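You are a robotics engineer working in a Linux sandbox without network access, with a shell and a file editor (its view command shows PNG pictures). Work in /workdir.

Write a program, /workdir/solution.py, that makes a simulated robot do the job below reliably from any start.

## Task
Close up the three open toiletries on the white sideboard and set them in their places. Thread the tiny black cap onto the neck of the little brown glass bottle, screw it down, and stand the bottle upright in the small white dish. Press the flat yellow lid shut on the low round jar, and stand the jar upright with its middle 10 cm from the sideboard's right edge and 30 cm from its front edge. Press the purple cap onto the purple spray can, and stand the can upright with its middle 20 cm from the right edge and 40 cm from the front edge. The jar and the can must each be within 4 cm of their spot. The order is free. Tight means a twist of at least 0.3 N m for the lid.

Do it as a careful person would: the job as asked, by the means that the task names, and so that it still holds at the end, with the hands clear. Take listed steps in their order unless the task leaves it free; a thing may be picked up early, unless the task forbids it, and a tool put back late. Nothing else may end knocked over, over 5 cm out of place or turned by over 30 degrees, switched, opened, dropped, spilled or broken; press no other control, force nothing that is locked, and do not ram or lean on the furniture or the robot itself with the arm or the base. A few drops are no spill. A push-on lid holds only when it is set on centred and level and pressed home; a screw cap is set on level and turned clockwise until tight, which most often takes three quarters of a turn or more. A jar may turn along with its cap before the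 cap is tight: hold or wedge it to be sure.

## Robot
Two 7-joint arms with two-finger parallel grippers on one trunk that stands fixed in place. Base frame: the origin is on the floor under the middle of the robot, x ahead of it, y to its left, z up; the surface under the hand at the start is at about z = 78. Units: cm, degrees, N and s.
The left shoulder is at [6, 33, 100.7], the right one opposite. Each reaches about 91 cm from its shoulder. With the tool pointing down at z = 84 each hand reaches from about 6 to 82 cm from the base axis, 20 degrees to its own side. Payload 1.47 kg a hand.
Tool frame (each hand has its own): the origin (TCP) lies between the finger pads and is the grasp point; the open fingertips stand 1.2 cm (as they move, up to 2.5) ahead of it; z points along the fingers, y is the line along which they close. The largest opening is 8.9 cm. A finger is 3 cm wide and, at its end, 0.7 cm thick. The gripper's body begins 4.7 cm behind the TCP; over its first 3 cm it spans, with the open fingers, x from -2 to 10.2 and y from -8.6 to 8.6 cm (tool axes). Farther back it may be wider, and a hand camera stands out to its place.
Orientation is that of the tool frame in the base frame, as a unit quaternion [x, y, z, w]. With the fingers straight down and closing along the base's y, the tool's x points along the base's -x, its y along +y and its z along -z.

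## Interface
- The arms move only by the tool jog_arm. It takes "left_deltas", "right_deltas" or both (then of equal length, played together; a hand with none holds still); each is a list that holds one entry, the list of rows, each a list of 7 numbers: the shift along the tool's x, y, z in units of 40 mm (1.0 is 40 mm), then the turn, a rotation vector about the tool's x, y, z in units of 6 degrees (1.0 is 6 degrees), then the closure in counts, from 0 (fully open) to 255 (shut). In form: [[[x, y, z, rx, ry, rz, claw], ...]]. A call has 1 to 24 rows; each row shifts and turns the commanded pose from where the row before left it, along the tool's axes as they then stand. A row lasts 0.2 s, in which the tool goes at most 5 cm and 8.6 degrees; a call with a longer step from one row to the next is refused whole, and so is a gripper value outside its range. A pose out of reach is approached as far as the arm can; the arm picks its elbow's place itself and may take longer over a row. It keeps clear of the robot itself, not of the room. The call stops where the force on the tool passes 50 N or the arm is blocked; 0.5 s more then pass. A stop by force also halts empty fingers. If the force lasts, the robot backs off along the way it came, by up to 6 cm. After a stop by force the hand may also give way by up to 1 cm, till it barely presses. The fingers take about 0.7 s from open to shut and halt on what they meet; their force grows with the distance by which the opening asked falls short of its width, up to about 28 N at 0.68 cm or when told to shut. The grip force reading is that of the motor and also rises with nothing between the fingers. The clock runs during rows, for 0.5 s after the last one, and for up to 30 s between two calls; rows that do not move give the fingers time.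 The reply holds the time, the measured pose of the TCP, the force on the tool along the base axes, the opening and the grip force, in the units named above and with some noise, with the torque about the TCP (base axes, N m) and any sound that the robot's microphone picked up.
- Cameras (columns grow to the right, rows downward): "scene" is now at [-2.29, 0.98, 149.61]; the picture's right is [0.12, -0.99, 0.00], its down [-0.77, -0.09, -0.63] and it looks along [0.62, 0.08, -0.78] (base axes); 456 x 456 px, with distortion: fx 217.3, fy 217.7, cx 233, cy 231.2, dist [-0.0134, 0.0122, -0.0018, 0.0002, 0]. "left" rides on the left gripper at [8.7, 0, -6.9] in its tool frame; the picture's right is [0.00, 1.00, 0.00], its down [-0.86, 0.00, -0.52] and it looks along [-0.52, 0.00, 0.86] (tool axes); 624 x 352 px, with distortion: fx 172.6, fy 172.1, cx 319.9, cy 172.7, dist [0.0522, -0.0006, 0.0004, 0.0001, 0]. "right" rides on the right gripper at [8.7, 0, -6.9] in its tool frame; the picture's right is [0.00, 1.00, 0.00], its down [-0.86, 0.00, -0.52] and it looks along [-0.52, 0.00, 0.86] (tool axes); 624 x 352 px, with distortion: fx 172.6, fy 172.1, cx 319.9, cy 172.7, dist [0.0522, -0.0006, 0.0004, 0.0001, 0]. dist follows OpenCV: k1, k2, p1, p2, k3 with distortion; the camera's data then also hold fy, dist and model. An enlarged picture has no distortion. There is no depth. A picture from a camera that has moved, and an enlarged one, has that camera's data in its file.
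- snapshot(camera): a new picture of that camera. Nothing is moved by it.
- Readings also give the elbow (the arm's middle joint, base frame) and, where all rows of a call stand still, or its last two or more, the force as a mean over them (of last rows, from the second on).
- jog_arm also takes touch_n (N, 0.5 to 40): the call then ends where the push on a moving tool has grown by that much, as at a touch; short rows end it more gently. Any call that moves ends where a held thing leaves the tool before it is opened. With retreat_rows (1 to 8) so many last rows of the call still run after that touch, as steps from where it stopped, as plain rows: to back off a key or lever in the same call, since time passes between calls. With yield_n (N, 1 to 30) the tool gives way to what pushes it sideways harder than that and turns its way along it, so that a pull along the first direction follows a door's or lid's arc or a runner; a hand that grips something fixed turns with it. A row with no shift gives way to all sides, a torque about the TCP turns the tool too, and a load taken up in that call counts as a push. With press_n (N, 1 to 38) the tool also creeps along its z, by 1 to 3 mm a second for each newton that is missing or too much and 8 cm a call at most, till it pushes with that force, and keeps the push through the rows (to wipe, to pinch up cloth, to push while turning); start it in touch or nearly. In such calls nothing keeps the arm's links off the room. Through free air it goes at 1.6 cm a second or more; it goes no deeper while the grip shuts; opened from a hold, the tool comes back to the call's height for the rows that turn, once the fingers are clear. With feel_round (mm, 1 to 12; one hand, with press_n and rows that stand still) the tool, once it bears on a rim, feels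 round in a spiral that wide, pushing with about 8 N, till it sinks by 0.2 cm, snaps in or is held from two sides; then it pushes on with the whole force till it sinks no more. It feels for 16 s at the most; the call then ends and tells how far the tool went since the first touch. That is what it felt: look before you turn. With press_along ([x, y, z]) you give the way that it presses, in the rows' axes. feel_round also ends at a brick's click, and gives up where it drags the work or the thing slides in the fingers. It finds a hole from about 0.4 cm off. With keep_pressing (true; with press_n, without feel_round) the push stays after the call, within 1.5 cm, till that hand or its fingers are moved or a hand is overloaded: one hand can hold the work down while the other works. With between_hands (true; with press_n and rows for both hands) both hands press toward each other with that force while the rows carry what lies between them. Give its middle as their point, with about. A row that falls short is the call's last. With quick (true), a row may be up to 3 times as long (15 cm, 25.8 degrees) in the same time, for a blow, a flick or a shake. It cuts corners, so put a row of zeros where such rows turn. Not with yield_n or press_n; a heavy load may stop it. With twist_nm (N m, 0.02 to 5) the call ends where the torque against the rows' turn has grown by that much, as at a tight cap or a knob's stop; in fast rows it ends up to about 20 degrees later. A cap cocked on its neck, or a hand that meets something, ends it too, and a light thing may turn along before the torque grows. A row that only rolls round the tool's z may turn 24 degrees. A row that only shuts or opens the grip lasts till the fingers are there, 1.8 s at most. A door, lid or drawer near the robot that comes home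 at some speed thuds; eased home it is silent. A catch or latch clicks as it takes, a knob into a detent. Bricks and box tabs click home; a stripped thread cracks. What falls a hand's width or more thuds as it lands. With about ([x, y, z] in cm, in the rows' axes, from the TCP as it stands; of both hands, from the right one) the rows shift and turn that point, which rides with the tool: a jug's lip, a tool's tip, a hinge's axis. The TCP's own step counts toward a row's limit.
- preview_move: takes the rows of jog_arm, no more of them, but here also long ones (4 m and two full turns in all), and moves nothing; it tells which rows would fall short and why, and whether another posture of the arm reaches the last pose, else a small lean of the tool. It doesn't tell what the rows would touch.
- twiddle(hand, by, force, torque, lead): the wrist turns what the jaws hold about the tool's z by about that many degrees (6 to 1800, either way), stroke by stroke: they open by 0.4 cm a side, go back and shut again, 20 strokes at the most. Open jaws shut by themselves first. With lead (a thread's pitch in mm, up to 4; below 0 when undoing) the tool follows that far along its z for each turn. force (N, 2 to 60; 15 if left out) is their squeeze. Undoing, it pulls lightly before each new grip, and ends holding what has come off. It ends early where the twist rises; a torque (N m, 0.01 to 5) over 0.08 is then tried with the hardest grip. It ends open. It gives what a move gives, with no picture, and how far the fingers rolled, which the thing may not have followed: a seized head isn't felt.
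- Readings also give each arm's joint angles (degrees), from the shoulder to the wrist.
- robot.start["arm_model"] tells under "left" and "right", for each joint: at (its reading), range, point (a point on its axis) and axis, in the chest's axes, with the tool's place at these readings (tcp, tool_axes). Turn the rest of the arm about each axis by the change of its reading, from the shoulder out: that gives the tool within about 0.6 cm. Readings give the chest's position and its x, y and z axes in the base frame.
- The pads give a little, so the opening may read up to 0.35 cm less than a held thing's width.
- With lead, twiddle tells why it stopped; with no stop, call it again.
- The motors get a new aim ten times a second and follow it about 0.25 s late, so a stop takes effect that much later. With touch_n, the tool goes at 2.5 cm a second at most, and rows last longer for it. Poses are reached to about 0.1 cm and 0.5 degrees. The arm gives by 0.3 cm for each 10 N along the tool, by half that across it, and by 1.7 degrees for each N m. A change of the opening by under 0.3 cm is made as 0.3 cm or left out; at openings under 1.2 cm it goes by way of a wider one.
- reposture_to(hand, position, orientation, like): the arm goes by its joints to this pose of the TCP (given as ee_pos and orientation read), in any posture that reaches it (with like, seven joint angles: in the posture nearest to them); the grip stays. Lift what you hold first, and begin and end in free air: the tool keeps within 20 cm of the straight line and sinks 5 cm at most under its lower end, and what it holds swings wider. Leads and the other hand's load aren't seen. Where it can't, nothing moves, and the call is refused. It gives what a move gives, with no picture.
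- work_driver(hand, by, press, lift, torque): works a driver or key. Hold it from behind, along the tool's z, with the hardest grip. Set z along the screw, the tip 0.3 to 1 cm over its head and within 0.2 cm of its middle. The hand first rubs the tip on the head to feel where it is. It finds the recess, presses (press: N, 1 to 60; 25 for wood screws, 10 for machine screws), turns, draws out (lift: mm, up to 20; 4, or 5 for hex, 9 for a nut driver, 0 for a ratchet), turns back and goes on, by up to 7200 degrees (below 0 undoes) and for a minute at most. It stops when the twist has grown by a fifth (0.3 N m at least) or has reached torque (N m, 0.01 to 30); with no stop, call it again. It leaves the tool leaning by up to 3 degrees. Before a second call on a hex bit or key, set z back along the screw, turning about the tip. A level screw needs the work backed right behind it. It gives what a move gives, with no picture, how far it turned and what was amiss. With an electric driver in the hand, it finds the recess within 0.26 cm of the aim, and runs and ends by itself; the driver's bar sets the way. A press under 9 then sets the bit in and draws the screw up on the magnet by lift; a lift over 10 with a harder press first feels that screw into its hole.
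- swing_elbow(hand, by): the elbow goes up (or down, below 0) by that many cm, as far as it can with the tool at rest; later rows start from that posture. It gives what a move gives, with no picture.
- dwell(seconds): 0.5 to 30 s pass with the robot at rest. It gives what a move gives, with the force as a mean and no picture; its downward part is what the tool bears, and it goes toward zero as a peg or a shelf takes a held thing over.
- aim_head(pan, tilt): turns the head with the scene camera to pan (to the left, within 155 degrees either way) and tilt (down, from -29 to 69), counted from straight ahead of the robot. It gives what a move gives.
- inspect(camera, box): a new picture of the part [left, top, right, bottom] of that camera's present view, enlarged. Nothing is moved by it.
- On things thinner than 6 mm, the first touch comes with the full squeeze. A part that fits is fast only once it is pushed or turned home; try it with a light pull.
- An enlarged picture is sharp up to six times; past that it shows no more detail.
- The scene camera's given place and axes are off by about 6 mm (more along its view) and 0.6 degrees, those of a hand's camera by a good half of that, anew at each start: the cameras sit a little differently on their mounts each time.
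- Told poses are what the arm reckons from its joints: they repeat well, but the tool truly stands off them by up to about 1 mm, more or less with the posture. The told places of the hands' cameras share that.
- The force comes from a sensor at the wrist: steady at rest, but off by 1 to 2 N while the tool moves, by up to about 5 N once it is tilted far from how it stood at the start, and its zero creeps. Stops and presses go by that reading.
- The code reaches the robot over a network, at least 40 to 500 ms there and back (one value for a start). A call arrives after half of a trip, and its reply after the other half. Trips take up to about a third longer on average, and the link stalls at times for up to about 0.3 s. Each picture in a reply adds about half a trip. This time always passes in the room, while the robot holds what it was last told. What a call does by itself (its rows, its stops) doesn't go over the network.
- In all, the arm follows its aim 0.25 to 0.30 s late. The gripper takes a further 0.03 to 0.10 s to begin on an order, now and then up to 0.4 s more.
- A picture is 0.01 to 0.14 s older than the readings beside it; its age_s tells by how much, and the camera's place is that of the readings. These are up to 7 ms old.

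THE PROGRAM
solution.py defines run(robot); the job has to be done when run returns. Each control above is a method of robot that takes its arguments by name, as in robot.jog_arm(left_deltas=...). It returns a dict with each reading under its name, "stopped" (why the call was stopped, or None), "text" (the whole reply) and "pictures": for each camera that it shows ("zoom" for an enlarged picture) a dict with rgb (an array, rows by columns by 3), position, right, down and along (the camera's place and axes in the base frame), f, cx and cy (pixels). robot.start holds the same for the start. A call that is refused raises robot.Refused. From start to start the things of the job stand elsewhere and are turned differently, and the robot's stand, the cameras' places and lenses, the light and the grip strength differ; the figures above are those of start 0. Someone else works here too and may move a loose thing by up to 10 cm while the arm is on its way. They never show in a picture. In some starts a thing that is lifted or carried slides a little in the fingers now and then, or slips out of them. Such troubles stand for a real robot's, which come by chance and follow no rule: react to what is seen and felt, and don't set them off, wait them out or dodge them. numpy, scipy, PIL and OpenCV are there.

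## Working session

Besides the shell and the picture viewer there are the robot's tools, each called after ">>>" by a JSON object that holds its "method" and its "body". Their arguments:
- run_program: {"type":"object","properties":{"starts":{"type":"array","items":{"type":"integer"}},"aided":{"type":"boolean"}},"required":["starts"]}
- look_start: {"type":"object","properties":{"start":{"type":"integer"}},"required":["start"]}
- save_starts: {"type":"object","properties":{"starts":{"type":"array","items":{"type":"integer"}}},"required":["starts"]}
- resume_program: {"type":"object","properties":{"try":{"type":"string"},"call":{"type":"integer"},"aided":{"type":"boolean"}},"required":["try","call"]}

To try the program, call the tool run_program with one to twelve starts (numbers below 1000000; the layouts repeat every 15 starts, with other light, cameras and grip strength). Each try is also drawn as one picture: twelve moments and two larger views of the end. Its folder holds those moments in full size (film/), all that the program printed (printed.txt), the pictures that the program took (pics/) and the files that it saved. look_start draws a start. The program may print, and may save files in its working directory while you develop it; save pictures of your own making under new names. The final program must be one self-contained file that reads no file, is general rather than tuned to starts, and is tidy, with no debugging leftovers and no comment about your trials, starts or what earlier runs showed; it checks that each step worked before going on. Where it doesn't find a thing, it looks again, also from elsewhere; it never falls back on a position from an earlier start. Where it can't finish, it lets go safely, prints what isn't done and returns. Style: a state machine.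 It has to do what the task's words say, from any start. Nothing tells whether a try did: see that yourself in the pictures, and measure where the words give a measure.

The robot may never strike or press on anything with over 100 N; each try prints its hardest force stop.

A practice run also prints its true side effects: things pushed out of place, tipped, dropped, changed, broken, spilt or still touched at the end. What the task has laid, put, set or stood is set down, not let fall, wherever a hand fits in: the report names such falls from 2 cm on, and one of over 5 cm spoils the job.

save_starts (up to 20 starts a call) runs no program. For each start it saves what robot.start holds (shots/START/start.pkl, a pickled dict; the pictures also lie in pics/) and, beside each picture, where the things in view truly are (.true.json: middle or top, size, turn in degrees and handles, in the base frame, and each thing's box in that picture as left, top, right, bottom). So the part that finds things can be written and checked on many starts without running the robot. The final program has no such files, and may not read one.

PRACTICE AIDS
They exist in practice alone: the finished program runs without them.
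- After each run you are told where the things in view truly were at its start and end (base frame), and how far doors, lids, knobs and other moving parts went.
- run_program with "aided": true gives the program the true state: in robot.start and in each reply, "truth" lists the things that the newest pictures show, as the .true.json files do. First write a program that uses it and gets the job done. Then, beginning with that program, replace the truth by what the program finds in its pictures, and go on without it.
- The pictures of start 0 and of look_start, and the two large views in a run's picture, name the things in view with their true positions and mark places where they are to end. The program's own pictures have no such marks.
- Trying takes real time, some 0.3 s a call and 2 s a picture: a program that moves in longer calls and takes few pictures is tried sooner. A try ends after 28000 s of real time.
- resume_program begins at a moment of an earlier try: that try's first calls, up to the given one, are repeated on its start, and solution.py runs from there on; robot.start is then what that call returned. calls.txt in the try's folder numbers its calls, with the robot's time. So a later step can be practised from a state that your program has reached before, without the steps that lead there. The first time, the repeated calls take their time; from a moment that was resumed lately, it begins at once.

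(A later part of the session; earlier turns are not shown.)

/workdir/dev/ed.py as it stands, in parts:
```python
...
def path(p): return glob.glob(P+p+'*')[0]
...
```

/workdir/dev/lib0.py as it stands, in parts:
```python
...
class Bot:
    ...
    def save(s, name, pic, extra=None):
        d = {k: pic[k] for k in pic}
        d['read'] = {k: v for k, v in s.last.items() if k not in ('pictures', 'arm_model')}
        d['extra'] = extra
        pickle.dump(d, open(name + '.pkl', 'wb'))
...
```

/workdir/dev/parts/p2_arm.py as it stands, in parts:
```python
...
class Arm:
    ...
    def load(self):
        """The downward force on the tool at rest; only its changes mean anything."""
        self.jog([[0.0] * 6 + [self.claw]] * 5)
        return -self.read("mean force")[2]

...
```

View /workdir/runs/068_start131066/film.png

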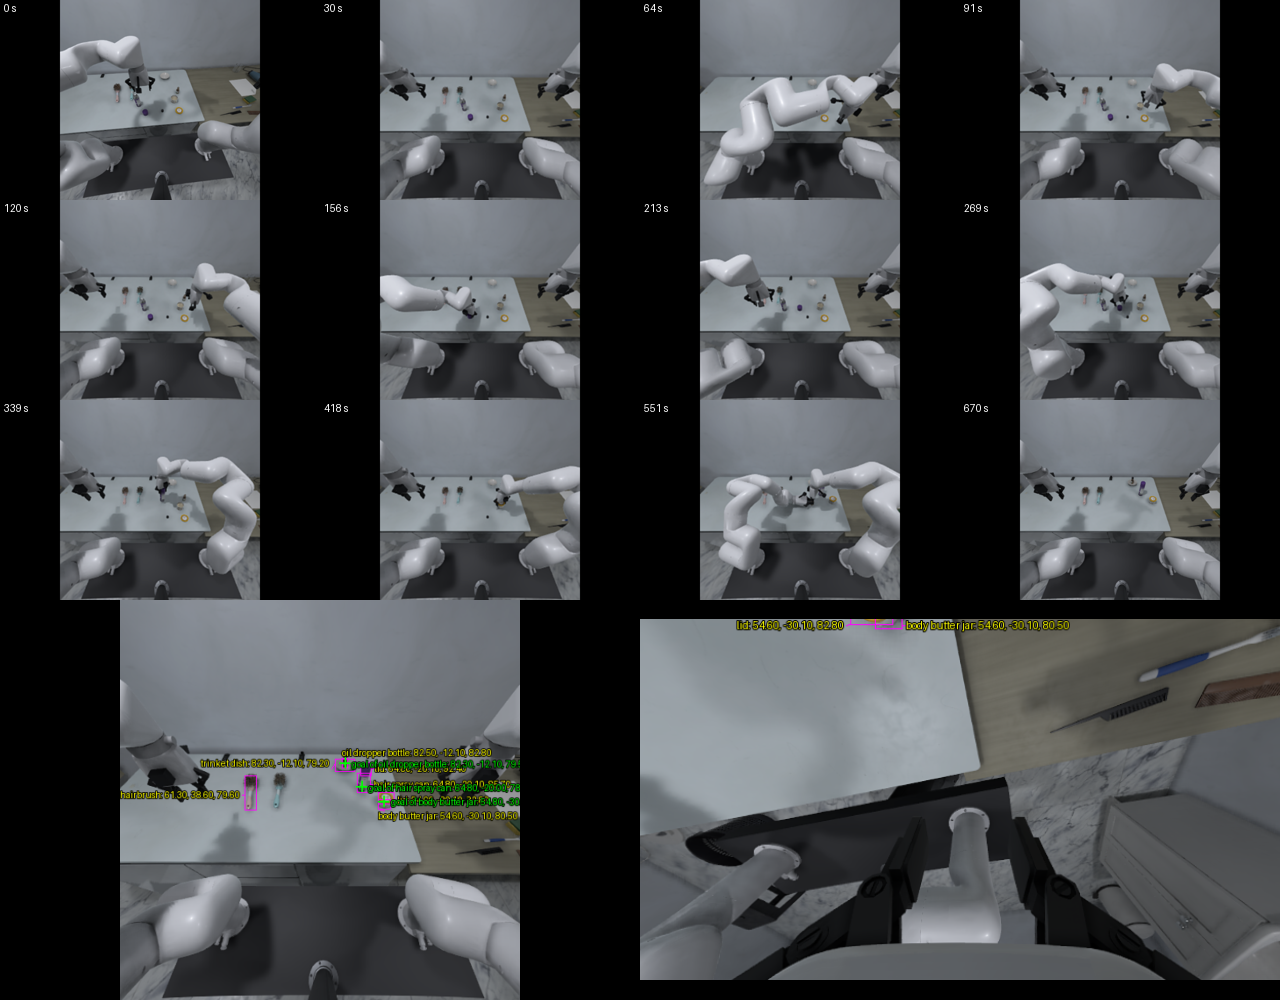

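```bash
cd /workdir; python - <<'E'
import glob, json, os
from PIL import Image, ImageDraw
fs=[f for f in sorted(glob.glob('runs/068_start131066/pics/*_zoom.png')) if 160<=int(os.path.basename(f)[:3])<=262]
W=260; cols=6
sheet=Image.new('RGB',(W*cols,W*((len(fs)+cols-1)//cols)))
for i,f in enumerate(fs):
    im=Image.open(f).convert('RGB'); im.thumbnail((W,W))
    j=json.load(open(f[:-4]+'.json'))
    d=ImageDraw.Draw(im); d.text((3,3),os.path.basename(f)[:3]+' '+str([round(x,1) for x in j.get('position',[])]),fill=(255,255,0))
    sheet.paste(im,((i%cols)*W,(i//cols)*W))
sheet.save('/tmp/sheet131066.png'); print(len(fs))
E
```

```text
26
```

View /tmp/sheet131066.png

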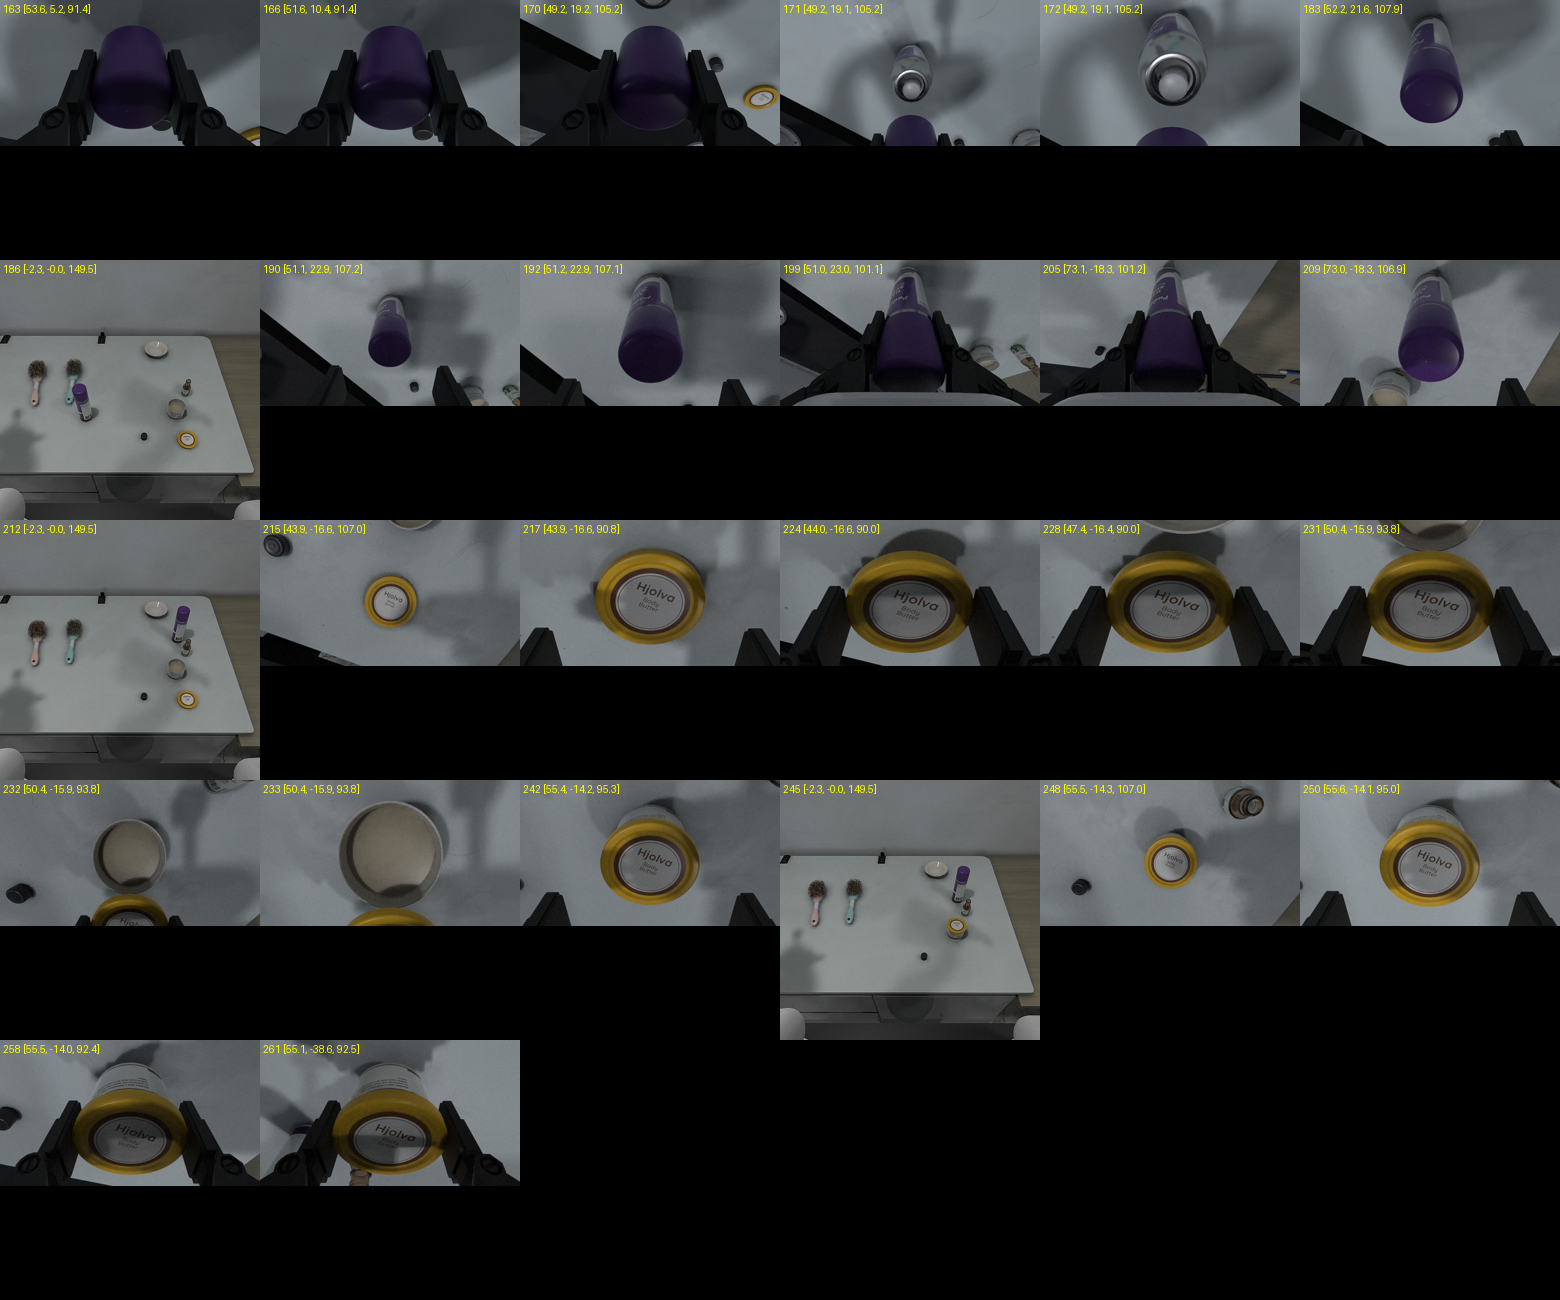

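```bash
cd /workdir; python - <<'E'
import glob, json, os
from PIL import Image, ImageDraw
fs=[f for f in sorted(glob.glob('runs/068_start131066/pics/*_zoom.png')) if 73<=int(os.path.basename(f)[:3])<=156]
W=312; H=200; cols=5
sheet=Image.new('RGB',(W*cols,H*((len(fs)+cols-1)//cols)))
for i,f in enumerate(fs):
    im=Image.open(f).convert('RGB'); im.thumbnail((W,H))
    j=json.load(open(f[:-4]+'.json'))
    d=ImageDraw.Draw(im); d.text((3,3),os.path.basename(f)[:3]+' '+str([round(x,1) for x in j.get('position',[])]),fill=(255,255,0))
    sheet.paste(im,((i%cols)*W,(i//cols)*H))
sheet.save('/tmp/sheet131066b.png'); print(len(fs))
E
```

```text
25
```

View /tmp/sheet131066b.png

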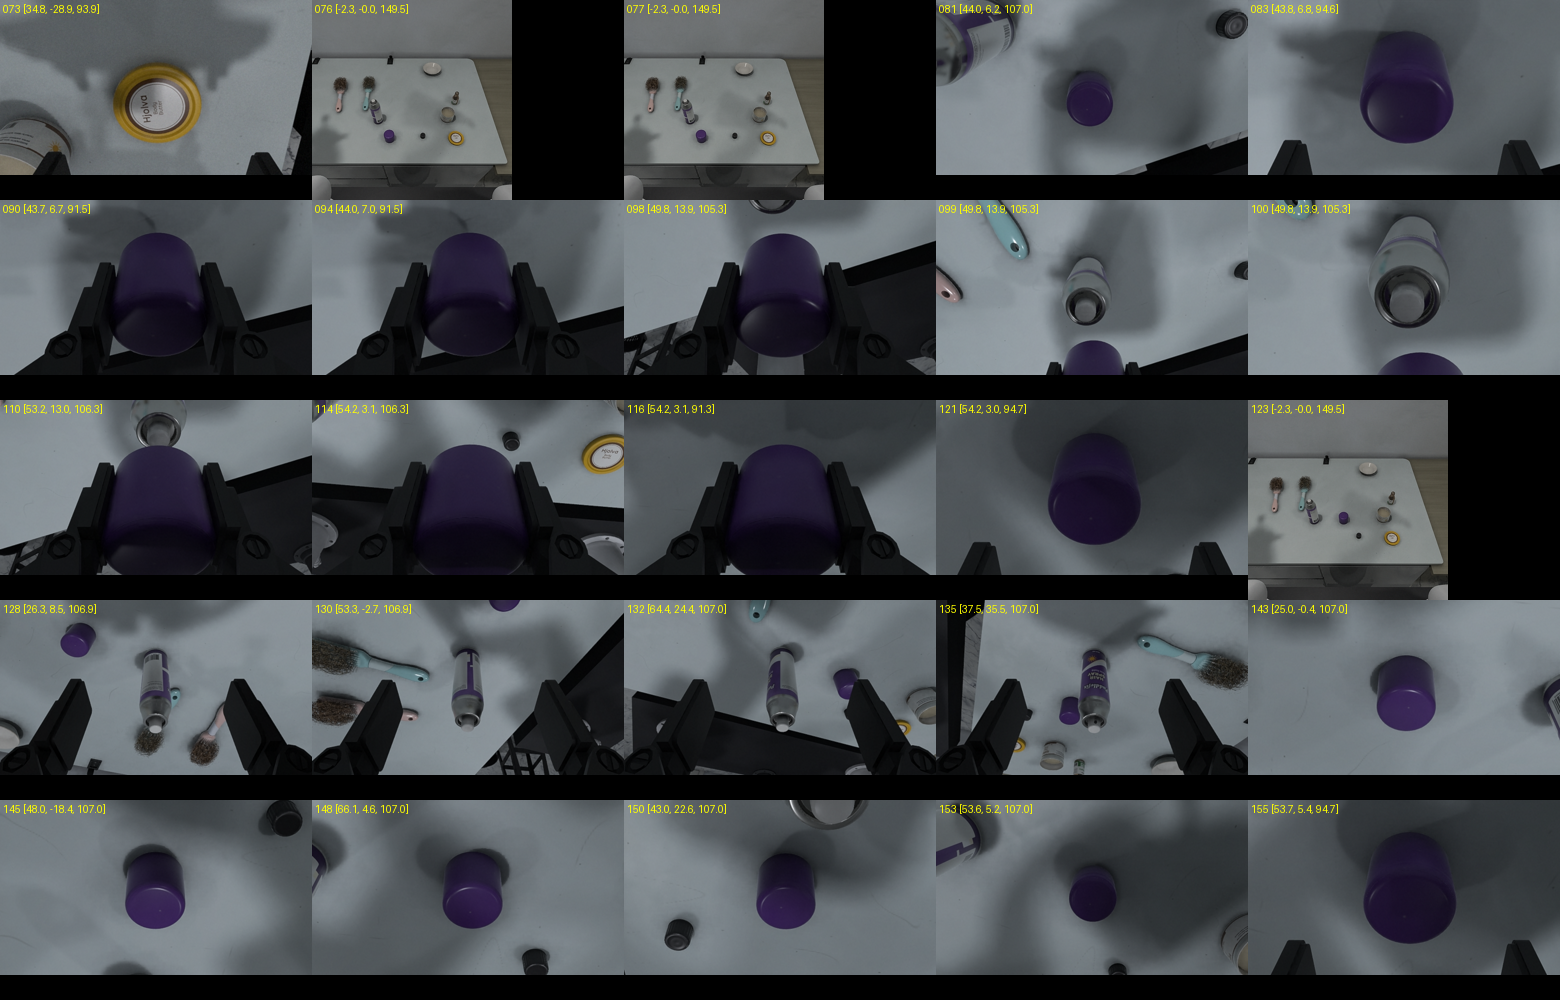

